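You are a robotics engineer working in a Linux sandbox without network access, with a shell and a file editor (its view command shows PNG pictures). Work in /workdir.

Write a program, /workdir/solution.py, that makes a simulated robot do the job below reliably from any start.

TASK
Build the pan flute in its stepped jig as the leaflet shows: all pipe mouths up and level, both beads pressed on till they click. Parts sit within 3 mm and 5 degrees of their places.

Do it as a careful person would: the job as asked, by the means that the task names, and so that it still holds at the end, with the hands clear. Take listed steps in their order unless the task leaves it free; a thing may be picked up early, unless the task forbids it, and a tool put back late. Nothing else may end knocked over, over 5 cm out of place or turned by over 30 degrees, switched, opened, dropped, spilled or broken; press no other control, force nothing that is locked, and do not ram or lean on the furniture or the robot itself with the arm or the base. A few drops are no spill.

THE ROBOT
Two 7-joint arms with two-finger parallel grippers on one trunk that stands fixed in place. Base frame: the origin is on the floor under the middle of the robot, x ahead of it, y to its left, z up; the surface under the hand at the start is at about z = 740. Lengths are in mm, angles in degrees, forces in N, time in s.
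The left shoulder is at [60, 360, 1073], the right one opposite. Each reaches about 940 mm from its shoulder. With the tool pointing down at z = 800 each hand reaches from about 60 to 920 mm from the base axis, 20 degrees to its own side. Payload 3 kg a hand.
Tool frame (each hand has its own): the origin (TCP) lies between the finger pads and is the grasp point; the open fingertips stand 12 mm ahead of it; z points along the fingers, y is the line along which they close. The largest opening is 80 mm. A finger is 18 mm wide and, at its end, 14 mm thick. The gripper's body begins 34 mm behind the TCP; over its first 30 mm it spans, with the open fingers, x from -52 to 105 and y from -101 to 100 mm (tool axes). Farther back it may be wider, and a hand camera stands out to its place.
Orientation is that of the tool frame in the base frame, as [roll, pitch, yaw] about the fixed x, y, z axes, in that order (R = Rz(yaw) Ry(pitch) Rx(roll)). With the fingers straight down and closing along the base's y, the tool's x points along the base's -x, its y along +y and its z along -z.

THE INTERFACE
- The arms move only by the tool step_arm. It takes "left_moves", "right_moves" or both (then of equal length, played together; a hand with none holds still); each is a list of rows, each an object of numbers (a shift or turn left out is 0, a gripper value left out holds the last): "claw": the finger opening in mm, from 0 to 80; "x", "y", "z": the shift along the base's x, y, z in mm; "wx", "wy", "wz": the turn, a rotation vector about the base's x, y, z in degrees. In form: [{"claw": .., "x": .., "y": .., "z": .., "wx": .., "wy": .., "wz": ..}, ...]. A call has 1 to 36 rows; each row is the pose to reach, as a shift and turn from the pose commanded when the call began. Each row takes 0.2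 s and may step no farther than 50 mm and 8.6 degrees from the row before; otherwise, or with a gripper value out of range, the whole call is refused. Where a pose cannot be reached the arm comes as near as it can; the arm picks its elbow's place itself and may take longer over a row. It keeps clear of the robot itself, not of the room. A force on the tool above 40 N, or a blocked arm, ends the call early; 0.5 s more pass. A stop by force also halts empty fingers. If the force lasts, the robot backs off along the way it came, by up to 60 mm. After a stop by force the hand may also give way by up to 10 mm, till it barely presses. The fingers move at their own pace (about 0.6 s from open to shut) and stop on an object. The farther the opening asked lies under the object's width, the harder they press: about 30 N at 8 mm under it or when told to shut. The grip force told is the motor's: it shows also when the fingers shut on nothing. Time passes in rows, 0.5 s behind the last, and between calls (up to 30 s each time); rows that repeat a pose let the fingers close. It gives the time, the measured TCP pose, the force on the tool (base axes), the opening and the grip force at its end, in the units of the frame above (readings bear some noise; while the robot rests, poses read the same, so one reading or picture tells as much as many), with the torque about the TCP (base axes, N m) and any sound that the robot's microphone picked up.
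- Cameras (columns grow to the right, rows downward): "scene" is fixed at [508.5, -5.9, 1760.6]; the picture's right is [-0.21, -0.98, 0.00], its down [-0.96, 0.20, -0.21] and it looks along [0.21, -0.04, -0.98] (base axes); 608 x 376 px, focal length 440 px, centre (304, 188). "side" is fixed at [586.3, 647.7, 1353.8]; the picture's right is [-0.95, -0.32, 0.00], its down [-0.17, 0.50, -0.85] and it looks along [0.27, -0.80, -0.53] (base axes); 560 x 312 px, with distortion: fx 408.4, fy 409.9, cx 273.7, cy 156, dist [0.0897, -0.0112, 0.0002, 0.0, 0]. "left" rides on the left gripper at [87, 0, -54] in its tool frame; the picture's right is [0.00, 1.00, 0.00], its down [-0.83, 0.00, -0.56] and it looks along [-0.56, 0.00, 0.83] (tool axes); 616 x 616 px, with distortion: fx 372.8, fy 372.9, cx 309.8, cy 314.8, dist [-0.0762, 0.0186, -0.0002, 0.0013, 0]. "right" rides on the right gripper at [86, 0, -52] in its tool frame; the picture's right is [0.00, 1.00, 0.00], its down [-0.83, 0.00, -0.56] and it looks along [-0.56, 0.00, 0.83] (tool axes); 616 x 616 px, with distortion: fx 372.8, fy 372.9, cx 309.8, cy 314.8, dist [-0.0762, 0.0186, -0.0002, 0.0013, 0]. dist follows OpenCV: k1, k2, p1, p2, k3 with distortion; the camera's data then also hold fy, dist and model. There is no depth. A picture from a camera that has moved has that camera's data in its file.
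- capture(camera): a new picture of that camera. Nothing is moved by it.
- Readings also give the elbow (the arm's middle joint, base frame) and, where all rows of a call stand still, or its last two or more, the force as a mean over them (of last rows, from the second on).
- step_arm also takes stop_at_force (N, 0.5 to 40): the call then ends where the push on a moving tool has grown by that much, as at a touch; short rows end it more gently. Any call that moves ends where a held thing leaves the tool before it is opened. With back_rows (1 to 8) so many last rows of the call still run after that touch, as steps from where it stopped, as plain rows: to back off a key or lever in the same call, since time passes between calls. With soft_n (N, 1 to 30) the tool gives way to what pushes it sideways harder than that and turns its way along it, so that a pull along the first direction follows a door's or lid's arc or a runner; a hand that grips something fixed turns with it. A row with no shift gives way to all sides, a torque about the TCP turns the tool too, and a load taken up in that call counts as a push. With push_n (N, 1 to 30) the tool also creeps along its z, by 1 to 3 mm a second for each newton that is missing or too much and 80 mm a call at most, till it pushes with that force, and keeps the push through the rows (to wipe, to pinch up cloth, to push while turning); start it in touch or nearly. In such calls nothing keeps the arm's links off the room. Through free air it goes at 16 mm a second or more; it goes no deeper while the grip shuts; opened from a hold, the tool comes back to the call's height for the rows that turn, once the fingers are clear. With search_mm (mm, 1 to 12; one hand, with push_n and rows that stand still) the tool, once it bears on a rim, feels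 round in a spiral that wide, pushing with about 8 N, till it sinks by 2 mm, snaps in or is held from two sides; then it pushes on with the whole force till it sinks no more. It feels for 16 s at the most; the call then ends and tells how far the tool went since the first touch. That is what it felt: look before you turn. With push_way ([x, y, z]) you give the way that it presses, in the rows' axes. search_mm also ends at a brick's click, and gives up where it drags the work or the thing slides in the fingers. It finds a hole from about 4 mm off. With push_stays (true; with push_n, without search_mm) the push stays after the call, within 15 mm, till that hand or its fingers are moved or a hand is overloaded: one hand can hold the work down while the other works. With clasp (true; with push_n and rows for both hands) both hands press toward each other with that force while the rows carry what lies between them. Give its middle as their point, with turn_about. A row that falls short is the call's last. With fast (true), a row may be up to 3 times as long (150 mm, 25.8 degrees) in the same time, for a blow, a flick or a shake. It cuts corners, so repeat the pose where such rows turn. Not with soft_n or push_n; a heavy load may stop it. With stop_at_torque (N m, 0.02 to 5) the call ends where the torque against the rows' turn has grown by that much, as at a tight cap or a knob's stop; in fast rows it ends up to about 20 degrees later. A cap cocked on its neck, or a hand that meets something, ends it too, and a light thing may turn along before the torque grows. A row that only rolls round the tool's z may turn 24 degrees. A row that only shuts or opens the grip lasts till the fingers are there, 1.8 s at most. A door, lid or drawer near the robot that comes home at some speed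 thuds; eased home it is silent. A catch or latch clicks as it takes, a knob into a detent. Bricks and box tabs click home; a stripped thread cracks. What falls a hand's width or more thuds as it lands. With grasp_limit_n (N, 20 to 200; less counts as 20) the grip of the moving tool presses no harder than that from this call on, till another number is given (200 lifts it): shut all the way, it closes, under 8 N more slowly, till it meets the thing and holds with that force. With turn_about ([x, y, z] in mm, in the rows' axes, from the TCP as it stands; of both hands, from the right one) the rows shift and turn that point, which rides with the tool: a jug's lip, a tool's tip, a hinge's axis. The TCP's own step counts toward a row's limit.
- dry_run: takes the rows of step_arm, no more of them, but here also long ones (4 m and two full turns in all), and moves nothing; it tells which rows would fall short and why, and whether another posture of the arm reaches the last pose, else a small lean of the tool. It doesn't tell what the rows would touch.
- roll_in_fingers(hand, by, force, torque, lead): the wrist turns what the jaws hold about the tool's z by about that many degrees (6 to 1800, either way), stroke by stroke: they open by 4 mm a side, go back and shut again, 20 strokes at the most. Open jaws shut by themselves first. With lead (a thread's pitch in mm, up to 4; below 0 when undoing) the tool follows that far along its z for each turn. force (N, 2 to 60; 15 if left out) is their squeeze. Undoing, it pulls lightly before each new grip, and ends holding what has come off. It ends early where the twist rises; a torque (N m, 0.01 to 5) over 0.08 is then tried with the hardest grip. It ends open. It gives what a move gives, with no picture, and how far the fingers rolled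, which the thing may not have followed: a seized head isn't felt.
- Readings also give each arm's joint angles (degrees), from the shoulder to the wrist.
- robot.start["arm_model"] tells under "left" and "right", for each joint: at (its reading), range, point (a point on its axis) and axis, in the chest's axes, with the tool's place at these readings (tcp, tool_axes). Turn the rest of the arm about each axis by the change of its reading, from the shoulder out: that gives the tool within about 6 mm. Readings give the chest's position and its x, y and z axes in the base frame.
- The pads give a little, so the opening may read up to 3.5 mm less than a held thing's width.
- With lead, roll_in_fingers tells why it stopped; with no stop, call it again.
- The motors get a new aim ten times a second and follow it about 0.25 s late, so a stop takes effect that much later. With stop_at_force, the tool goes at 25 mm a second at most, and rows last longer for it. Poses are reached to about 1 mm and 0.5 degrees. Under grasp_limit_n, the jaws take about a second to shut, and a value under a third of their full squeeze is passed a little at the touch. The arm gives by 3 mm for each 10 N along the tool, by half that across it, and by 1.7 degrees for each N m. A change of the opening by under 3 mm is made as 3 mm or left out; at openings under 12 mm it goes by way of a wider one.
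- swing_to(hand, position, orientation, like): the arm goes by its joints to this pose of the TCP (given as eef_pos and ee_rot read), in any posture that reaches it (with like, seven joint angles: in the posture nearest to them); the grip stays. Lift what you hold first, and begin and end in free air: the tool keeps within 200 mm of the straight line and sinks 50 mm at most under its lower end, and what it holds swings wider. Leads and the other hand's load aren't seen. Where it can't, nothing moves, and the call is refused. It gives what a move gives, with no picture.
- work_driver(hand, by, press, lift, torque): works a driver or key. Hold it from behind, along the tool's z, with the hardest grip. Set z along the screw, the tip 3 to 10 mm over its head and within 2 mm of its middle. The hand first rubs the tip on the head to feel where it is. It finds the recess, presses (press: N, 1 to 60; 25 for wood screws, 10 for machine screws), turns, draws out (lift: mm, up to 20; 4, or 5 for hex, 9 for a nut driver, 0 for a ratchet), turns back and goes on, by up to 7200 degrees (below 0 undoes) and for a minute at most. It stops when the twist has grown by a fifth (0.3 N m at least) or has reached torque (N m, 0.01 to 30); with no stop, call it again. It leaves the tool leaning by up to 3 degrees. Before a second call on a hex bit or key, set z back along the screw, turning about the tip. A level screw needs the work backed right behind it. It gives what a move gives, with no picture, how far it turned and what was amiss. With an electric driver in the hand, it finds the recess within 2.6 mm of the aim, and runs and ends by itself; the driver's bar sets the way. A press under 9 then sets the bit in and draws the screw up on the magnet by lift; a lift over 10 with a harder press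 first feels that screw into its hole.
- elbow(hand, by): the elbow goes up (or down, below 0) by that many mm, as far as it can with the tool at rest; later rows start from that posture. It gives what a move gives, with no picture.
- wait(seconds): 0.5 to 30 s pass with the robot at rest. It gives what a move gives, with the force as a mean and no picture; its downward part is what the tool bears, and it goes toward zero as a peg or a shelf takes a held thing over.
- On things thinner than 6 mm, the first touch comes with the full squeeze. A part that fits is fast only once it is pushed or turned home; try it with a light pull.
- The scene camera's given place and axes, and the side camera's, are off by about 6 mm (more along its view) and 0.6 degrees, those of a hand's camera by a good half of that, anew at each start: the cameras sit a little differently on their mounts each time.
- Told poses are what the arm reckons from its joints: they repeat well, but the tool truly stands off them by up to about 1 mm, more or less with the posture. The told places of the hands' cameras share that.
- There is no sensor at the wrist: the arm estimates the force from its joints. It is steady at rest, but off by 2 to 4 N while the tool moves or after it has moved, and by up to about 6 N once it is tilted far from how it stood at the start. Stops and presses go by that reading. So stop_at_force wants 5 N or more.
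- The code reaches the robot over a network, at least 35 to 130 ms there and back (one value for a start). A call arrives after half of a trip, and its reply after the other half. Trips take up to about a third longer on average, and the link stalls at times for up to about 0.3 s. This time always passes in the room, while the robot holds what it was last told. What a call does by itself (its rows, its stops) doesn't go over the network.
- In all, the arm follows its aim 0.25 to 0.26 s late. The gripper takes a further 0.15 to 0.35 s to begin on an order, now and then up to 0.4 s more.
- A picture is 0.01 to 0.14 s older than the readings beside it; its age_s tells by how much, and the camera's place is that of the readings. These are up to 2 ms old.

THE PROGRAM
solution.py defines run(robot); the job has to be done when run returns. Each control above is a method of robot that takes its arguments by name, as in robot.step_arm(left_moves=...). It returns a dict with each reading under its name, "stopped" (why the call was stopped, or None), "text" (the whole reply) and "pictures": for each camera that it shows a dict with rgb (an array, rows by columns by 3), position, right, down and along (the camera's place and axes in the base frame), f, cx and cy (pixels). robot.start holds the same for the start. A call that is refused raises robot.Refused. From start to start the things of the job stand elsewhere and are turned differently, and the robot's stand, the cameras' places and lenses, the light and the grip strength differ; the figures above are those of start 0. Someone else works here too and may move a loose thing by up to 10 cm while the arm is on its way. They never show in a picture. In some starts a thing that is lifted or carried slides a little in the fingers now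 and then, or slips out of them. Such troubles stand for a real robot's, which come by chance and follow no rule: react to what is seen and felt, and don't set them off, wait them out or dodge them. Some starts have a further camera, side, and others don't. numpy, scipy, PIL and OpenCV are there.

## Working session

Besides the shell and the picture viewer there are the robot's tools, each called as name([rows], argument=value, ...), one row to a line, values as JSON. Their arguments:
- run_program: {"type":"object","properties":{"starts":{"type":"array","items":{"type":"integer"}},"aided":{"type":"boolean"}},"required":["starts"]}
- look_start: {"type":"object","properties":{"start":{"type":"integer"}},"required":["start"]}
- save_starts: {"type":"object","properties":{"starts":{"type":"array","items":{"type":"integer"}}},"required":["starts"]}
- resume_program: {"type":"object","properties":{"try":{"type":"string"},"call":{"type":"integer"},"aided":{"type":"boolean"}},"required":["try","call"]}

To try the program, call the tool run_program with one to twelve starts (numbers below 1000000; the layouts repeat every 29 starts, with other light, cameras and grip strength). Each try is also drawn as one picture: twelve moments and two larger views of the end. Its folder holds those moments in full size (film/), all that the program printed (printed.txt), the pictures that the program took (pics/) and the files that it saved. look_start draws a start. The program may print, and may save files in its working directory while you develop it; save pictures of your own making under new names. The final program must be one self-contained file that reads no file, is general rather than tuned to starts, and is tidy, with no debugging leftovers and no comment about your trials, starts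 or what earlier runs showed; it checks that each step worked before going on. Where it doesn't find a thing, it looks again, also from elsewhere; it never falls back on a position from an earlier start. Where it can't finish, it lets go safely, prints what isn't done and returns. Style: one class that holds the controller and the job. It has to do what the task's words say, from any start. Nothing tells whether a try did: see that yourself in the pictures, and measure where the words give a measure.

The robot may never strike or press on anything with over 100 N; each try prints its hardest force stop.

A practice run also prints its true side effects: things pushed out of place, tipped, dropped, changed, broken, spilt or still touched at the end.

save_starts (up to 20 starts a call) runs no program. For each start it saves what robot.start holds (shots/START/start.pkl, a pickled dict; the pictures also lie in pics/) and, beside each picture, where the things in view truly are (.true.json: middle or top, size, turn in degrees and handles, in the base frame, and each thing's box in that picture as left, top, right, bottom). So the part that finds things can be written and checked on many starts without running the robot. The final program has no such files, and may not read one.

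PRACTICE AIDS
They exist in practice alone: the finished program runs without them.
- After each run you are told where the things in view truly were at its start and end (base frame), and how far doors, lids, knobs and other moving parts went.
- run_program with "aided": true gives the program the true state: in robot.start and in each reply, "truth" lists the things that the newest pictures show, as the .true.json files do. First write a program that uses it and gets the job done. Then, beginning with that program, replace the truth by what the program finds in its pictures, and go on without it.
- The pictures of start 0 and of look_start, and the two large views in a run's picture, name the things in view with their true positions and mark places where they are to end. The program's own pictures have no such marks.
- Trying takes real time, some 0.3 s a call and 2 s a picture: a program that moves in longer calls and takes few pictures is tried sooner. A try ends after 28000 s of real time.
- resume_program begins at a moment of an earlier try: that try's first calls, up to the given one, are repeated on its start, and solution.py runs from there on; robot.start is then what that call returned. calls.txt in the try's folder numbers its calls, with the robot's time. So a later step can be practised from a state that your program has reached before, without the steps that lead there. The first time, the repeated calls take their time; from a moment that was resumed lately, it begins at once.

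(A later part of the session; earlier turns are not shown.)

View /workdir/v/m.png

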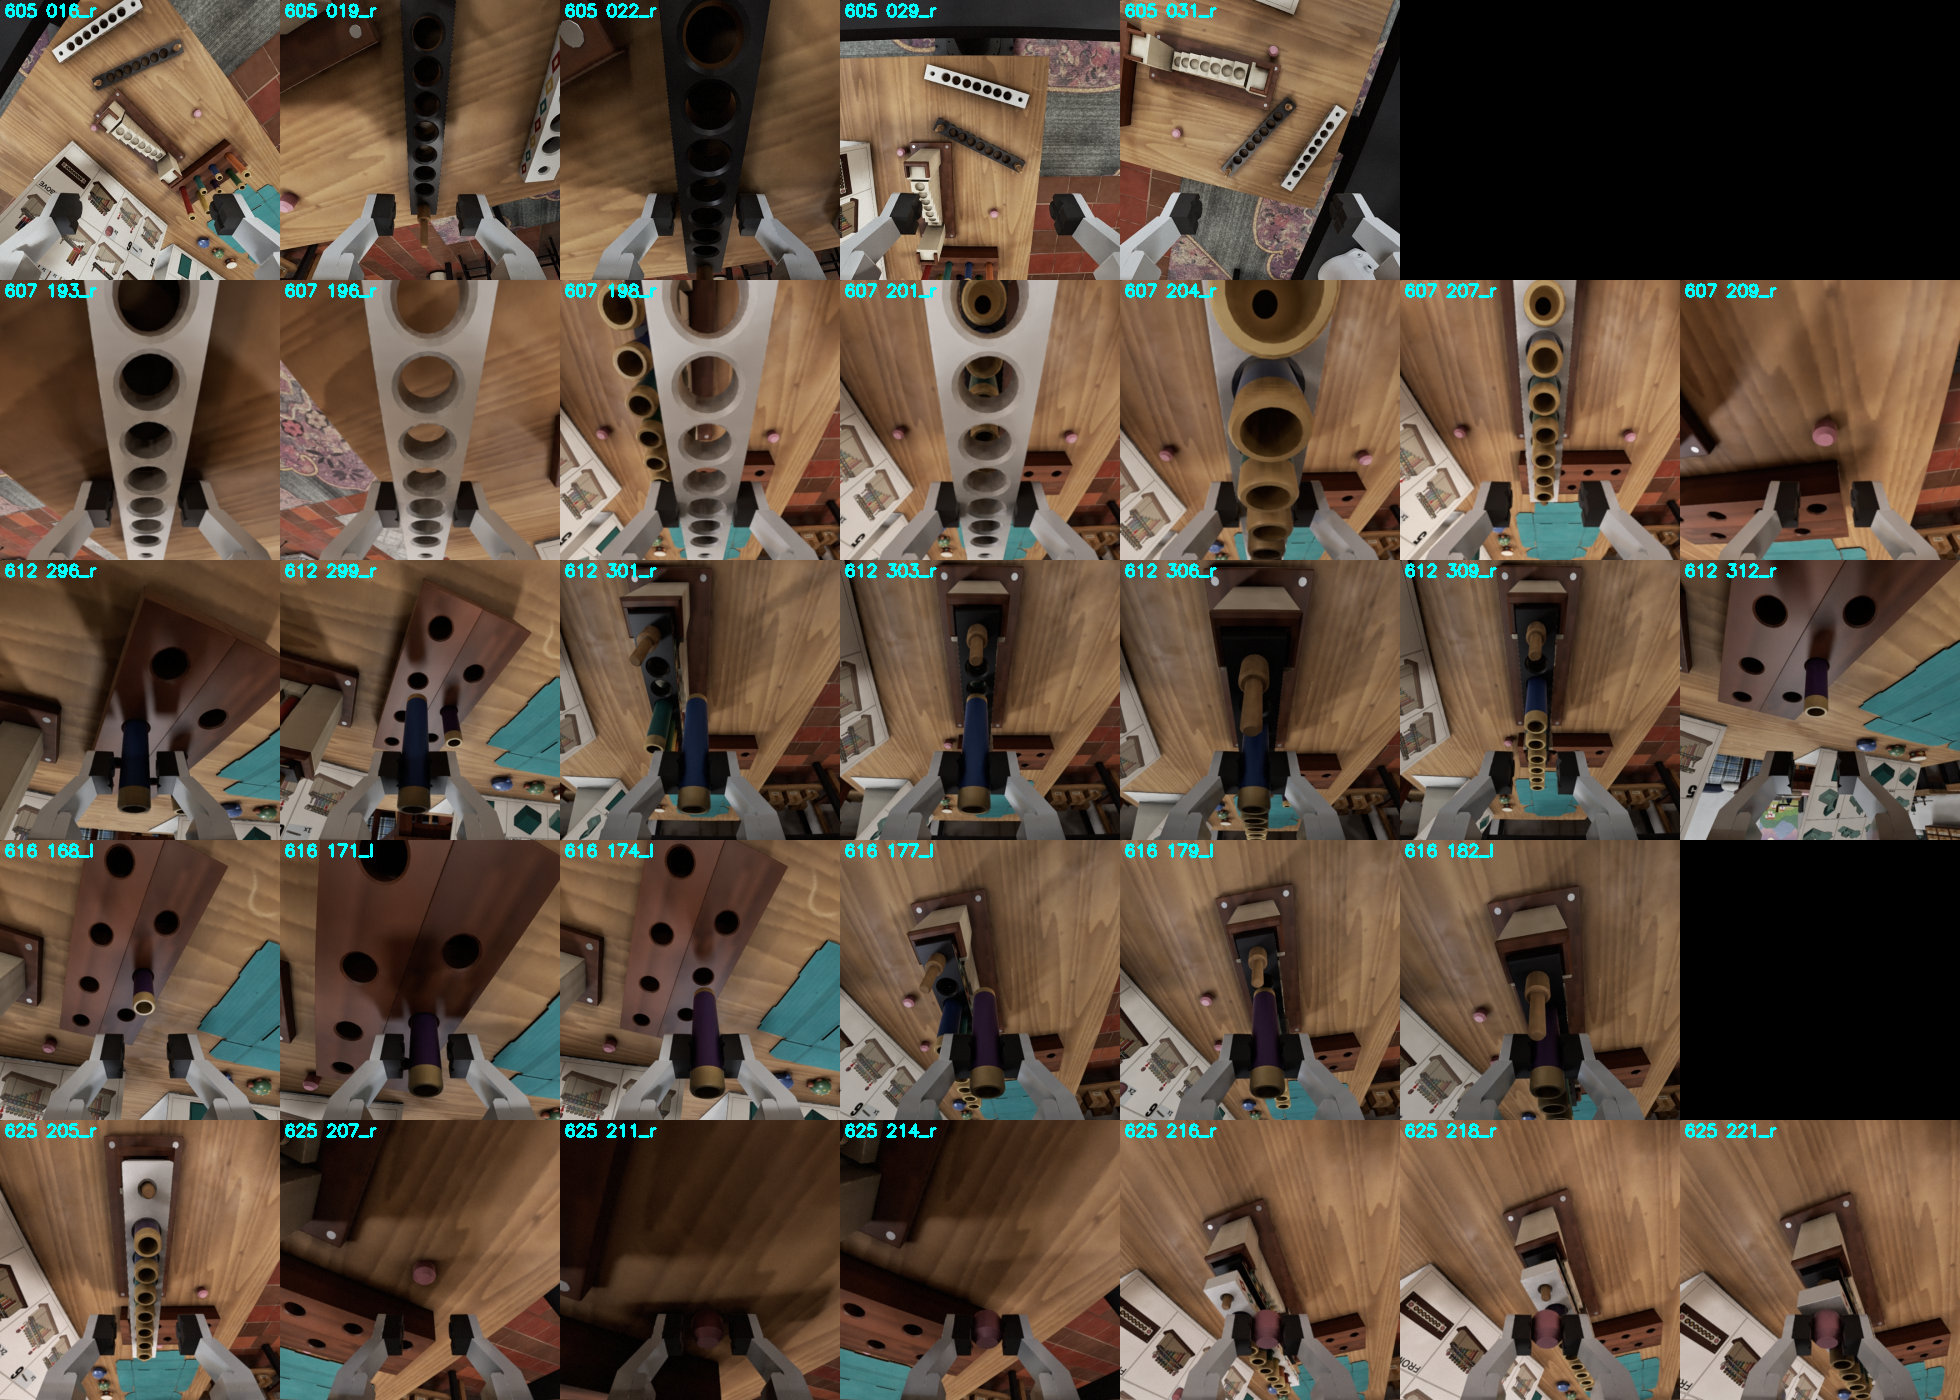

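```bash
cd /workdir && cat > dev/fin.py <<'E'
import sys,glob,cv2,numpy as np,os
rows=[]
for a in sys.argv[1:]:
    run,call=a.split(':'); run='/workdir/runs/'+run
    s=[l.split()[-1] for l in open(run+'/calls.txt') if l[0].isdigit()]
    k=s[:int(call)].count('capture'); fs=[f for f in sorted(glob.glob(run+'/pics/*.png')) if not os.path.basename(f).startswith('000')]
    ims=[]
    for f in fs[max(k-3,0):k+4]:
        im=cv2.resize(cv2.imread(f),(250,250),interpolation=cv2.INTER_AREA); cv2.putText(im,run[-3:]+' '+os.path.basename(f)[:5],(4,16),0,.55,(255,255,0),2); ims.append(im)
    rows.append(np.hstack(ims+[np.zeros((250,250,3),np.uint8)]*(7-len(ims))))
cv2.imwrite('/workdir/v/m.png',np.vstack(rows))
E
python dev/fin.py 041_start607:195 041_start607:312 041_start612:303 041_start616:172 041_start625:210 041_start625:432 041_start625:448
```

```text
(no output)
```

View /workdir/v/m.png

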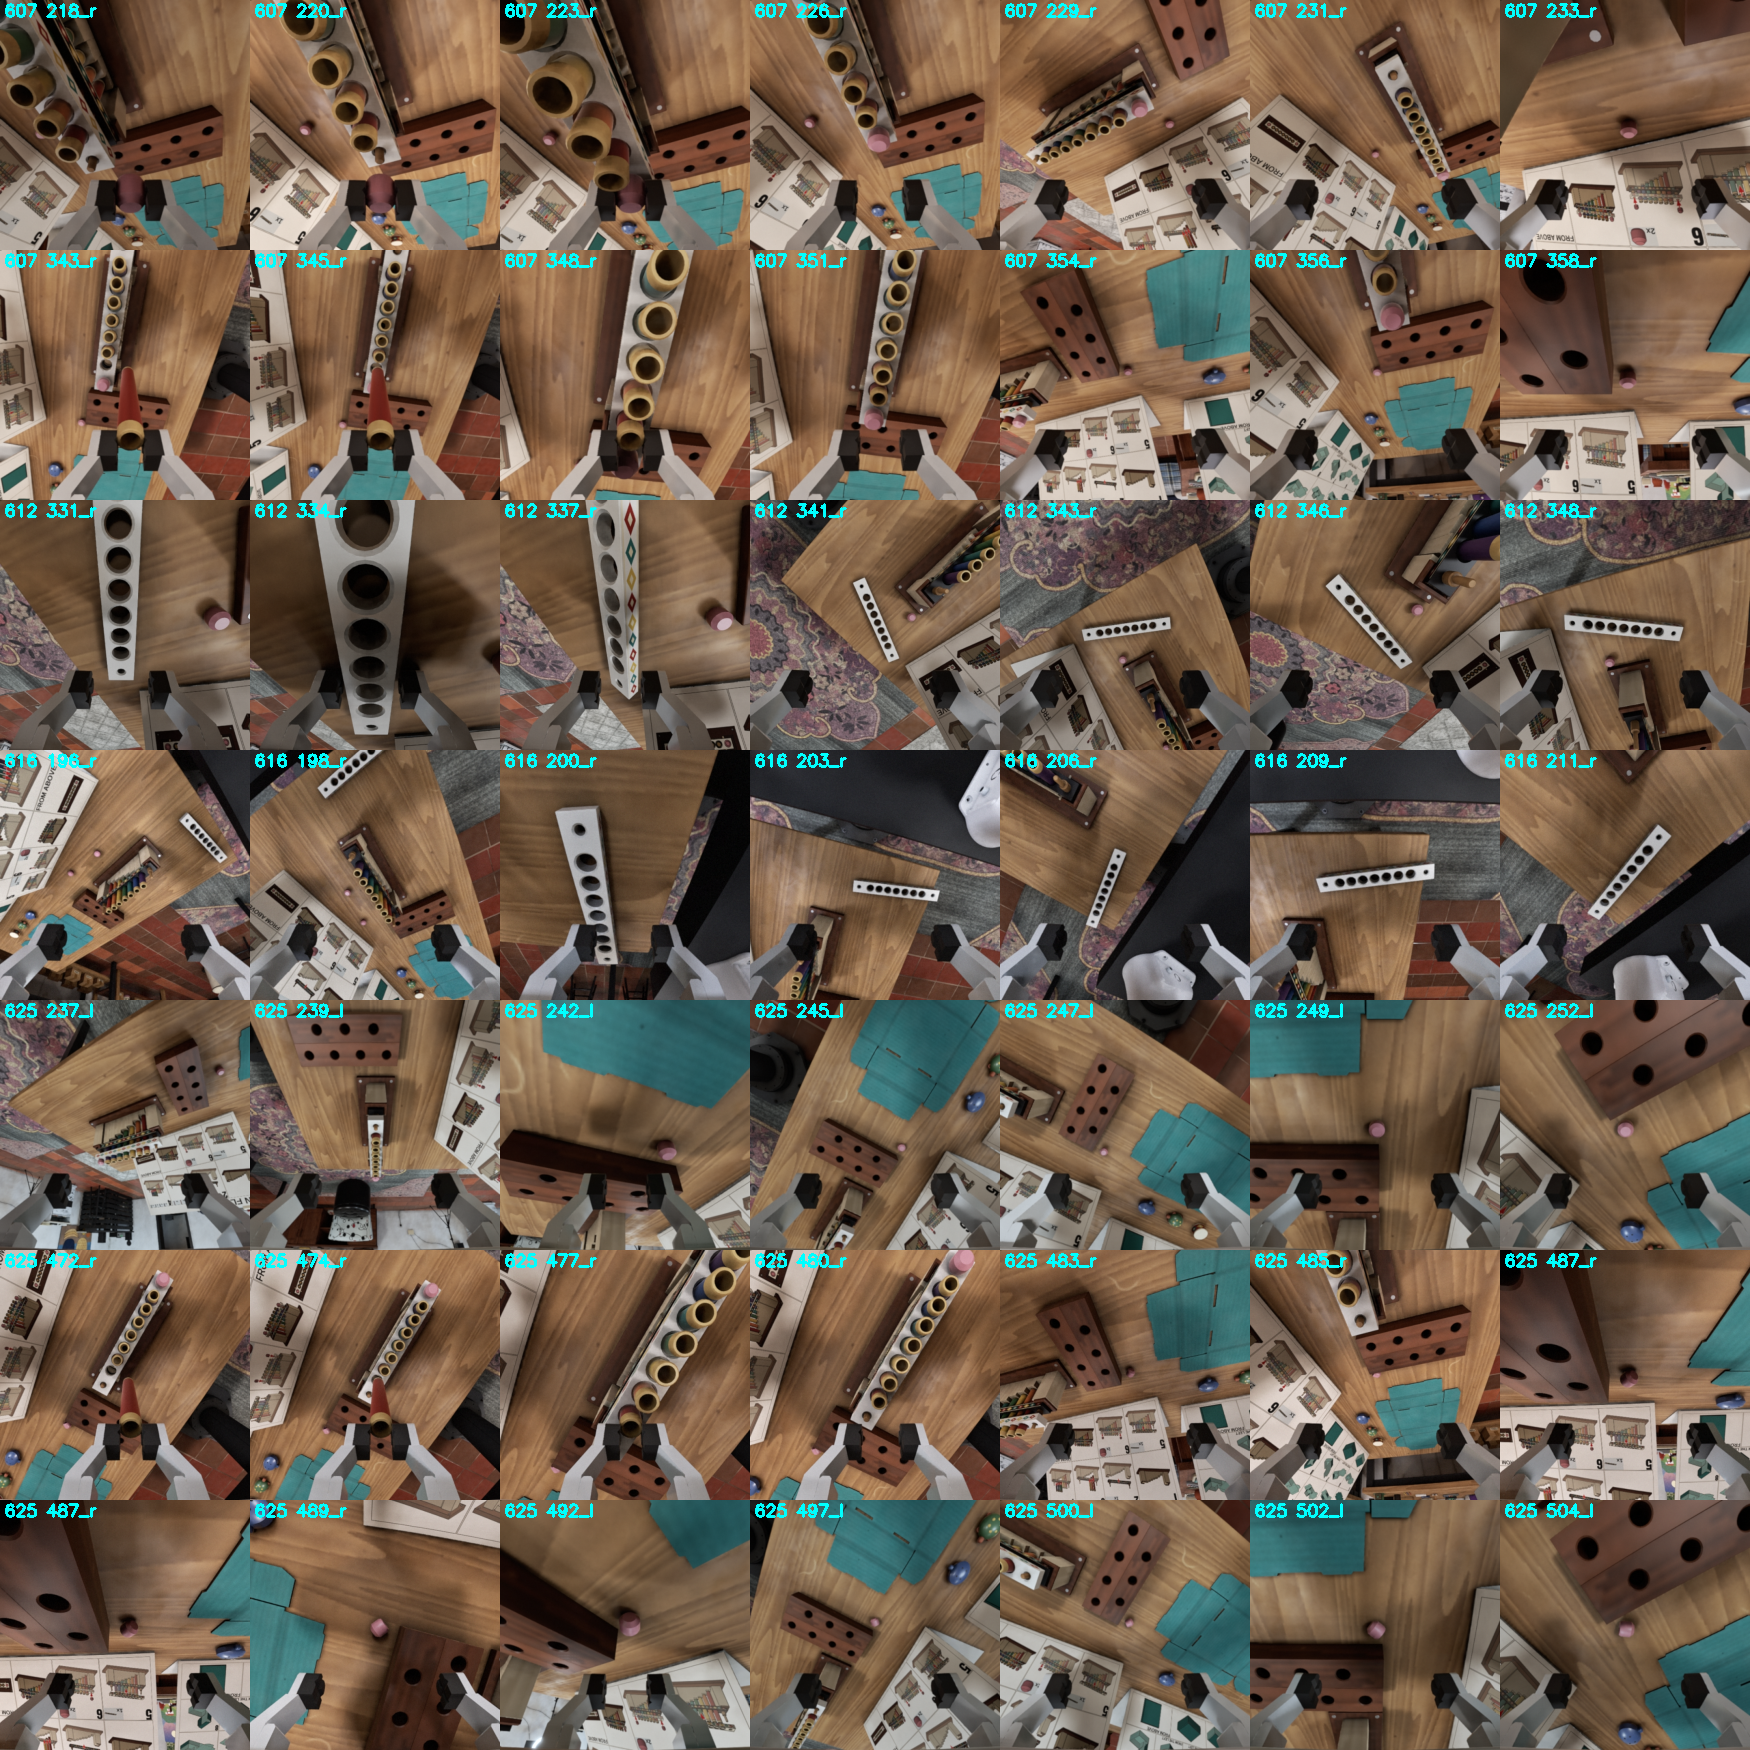

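```bash
cd /workdir && cmp solution.py dev/final_v2.py && echo same && python3 -m py_compile solution.py && wc -l solution.py && grep -nE "open\(|pickle|imwrite|imread|truth|\.save\(|np\.load|faults" solution.py; grep -nE "^class |^def |^import |^from " solution.py; ls -d */ | head -60
```

```text
same
1851 solution.py
2:from collections import namedtuple
3:from contextlib import suppress
4:from functools import lru_cache
5:from heapq import heappop, heappush
6:from itertools import product
7:from types import SimpleNamespace
9:import cv2
10:import numpy as np
11:from numpy.linalg import norm
12:from scipy.optimize import least_squares
13:from scipy.spatial.transform import Rotation
80:def frame(position=(0, 0, 0), axes=None):
88:def turn(axis, degrees):
92:def shift(x=0.0, y=0.0, z=0.0):
96:def inverse(pose):
100:def place(pose, points):
104:def from_twist(twist):
109:def to_twist(pose):
113:def wrap(degrees):
117:def bearing(way):
121:def heading(pose):
125:def lean(poses):
130:def unit(vectors):
134:def box(x0, x1, y0, y1, z0, z1, pose=np.eye(4)):
139:def rod(x, y, radius, z0, z1, pose=np.eye(4)):
143:def moved(solids, pose):
147:def swollen(solids, by):
151:def distance_to(solids, points):
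163:def hidden(solids, points, eye):
182:def skin(solids, spacing):
204:def line(start, end, out, facing=UP, least=-2.0, spacing=4.0):
211:def rectangle(x0, x1, y0, y1, z, rise=1, spacing=4.0):
217:def circle(x, y, z, radius, step=(0.6, 0.6), facing=(0, 1), least=-2.0, count=20):
225:def bore(x, z, radius, chamfer, up=1, count=20):
231:def spots(xs, ys, zs):
235:def ring(radius, z, count=8):
239:def make_shape(solids, edges, marks, flanks=(), spacing=3.0, side_marks=()):
244:def joined(shapes, poses):
253:def jig_shape():
287:def bar_shape(pegged):
312:def pipe_shape(length, colour):
326:def bead_shape():
335:def rack_shape():
343:def leaflet_shape():
356:def hand_solids(gap):
374:def make_view(picture):
386:def masked(view, solids):
392:def project(view, points):
404:def in_picture(view, pixels, border=4):
408:def sample(image, pixels):
412:def outline(shape, eye):
428:def edge_evidence(view, shape, pose, pivot, others, spread):
461:def settle(evidence, twist, prior, spread, widths):
476:def fit(views, shape, guess, spread, others=(), pivot=np.eye(4)):
507:def log_colours(rgb):
512:def tint(view):
526:def likeness(colours, name):
531:def resemblance(views, marks, pose, others):
544:def colour_map(views, name, points, others):
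555:def table_grid(centre, cells, cell):
560:def search(views, rests, centre, radius, cell, others, count):
591:def tool_axes(yaw, tilt=0.0):
596:def slant(tools):
601:def staleness(tools, misses):
606:def chain(arm, joints):
622:def solve_joints(arm, poses):
652:def link_gap(arm, joints, solids):
660:def hand_skin(gap):
667:def hand_corners(gap):
671:def bounds(solids):
676:def gap_to(solids, points, far=30.0):
691:def stretch(arm, poses):
700:def sift(poses, gap, solids):
716:def crowding(arm, pose, joints, gap, solids, load=None):
731:def cheapest(arm, poses, costs, gap, solids, ways=(), bound=np.inf, load=None):
755:def stroke(arm, start, end, speed):
766:def route(arm, start, goal, points, solids, speed):
801:def make_arm(start, name):
813:def resting(shape, roll=0.0, pitch=0.0, base=0.0):
819:def make_rest(pose, marks, yaws, alike=(), loose=False):
830:def make_thing(name, shape, rests, kind=None, **more):
835:def make_fixture(name, shape, yaws):
839:def make_hold(cost, pose, width, exact=True, rolls=(0,), reach=0.0):
846:def bar_holds(pegged):
862:def round_holds(width, stations, pad_points, rolls=(0,)):
868:def make_part(name, kind, step, shape, rests, seat, entry, holds, stands):
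880:def end_for_end(shape):
884:def make_bar(name, step, pegged, height, entry):
894:def make_pipe(step, x, length, colour):
910:def make_bead(name, x):
921:def make_parts():
929:def middle(thing, pose=None):
933:def grounded(part, pose):
938:def spine(part, pose):
942:def apart(part, pose, other):
947:def moves(part, pose, length, first):
965:def ease(part, pose, surface, solids):
976:def outcome(part, before, move, solids):
990:def refit(views, thing, guess, spread, others):
998:def wrong_way_round(views, thing, pose, others):
1012:def solve_mount(sightings, jig, jig_spread):
1027:def upright(pose):
1032:def offset(part, pose, wanted):
1041:class FluteBuilder:
1846:def run(robot):
__pycache__/
dev/
pics/
runs/
shots/
start0/
v/
```

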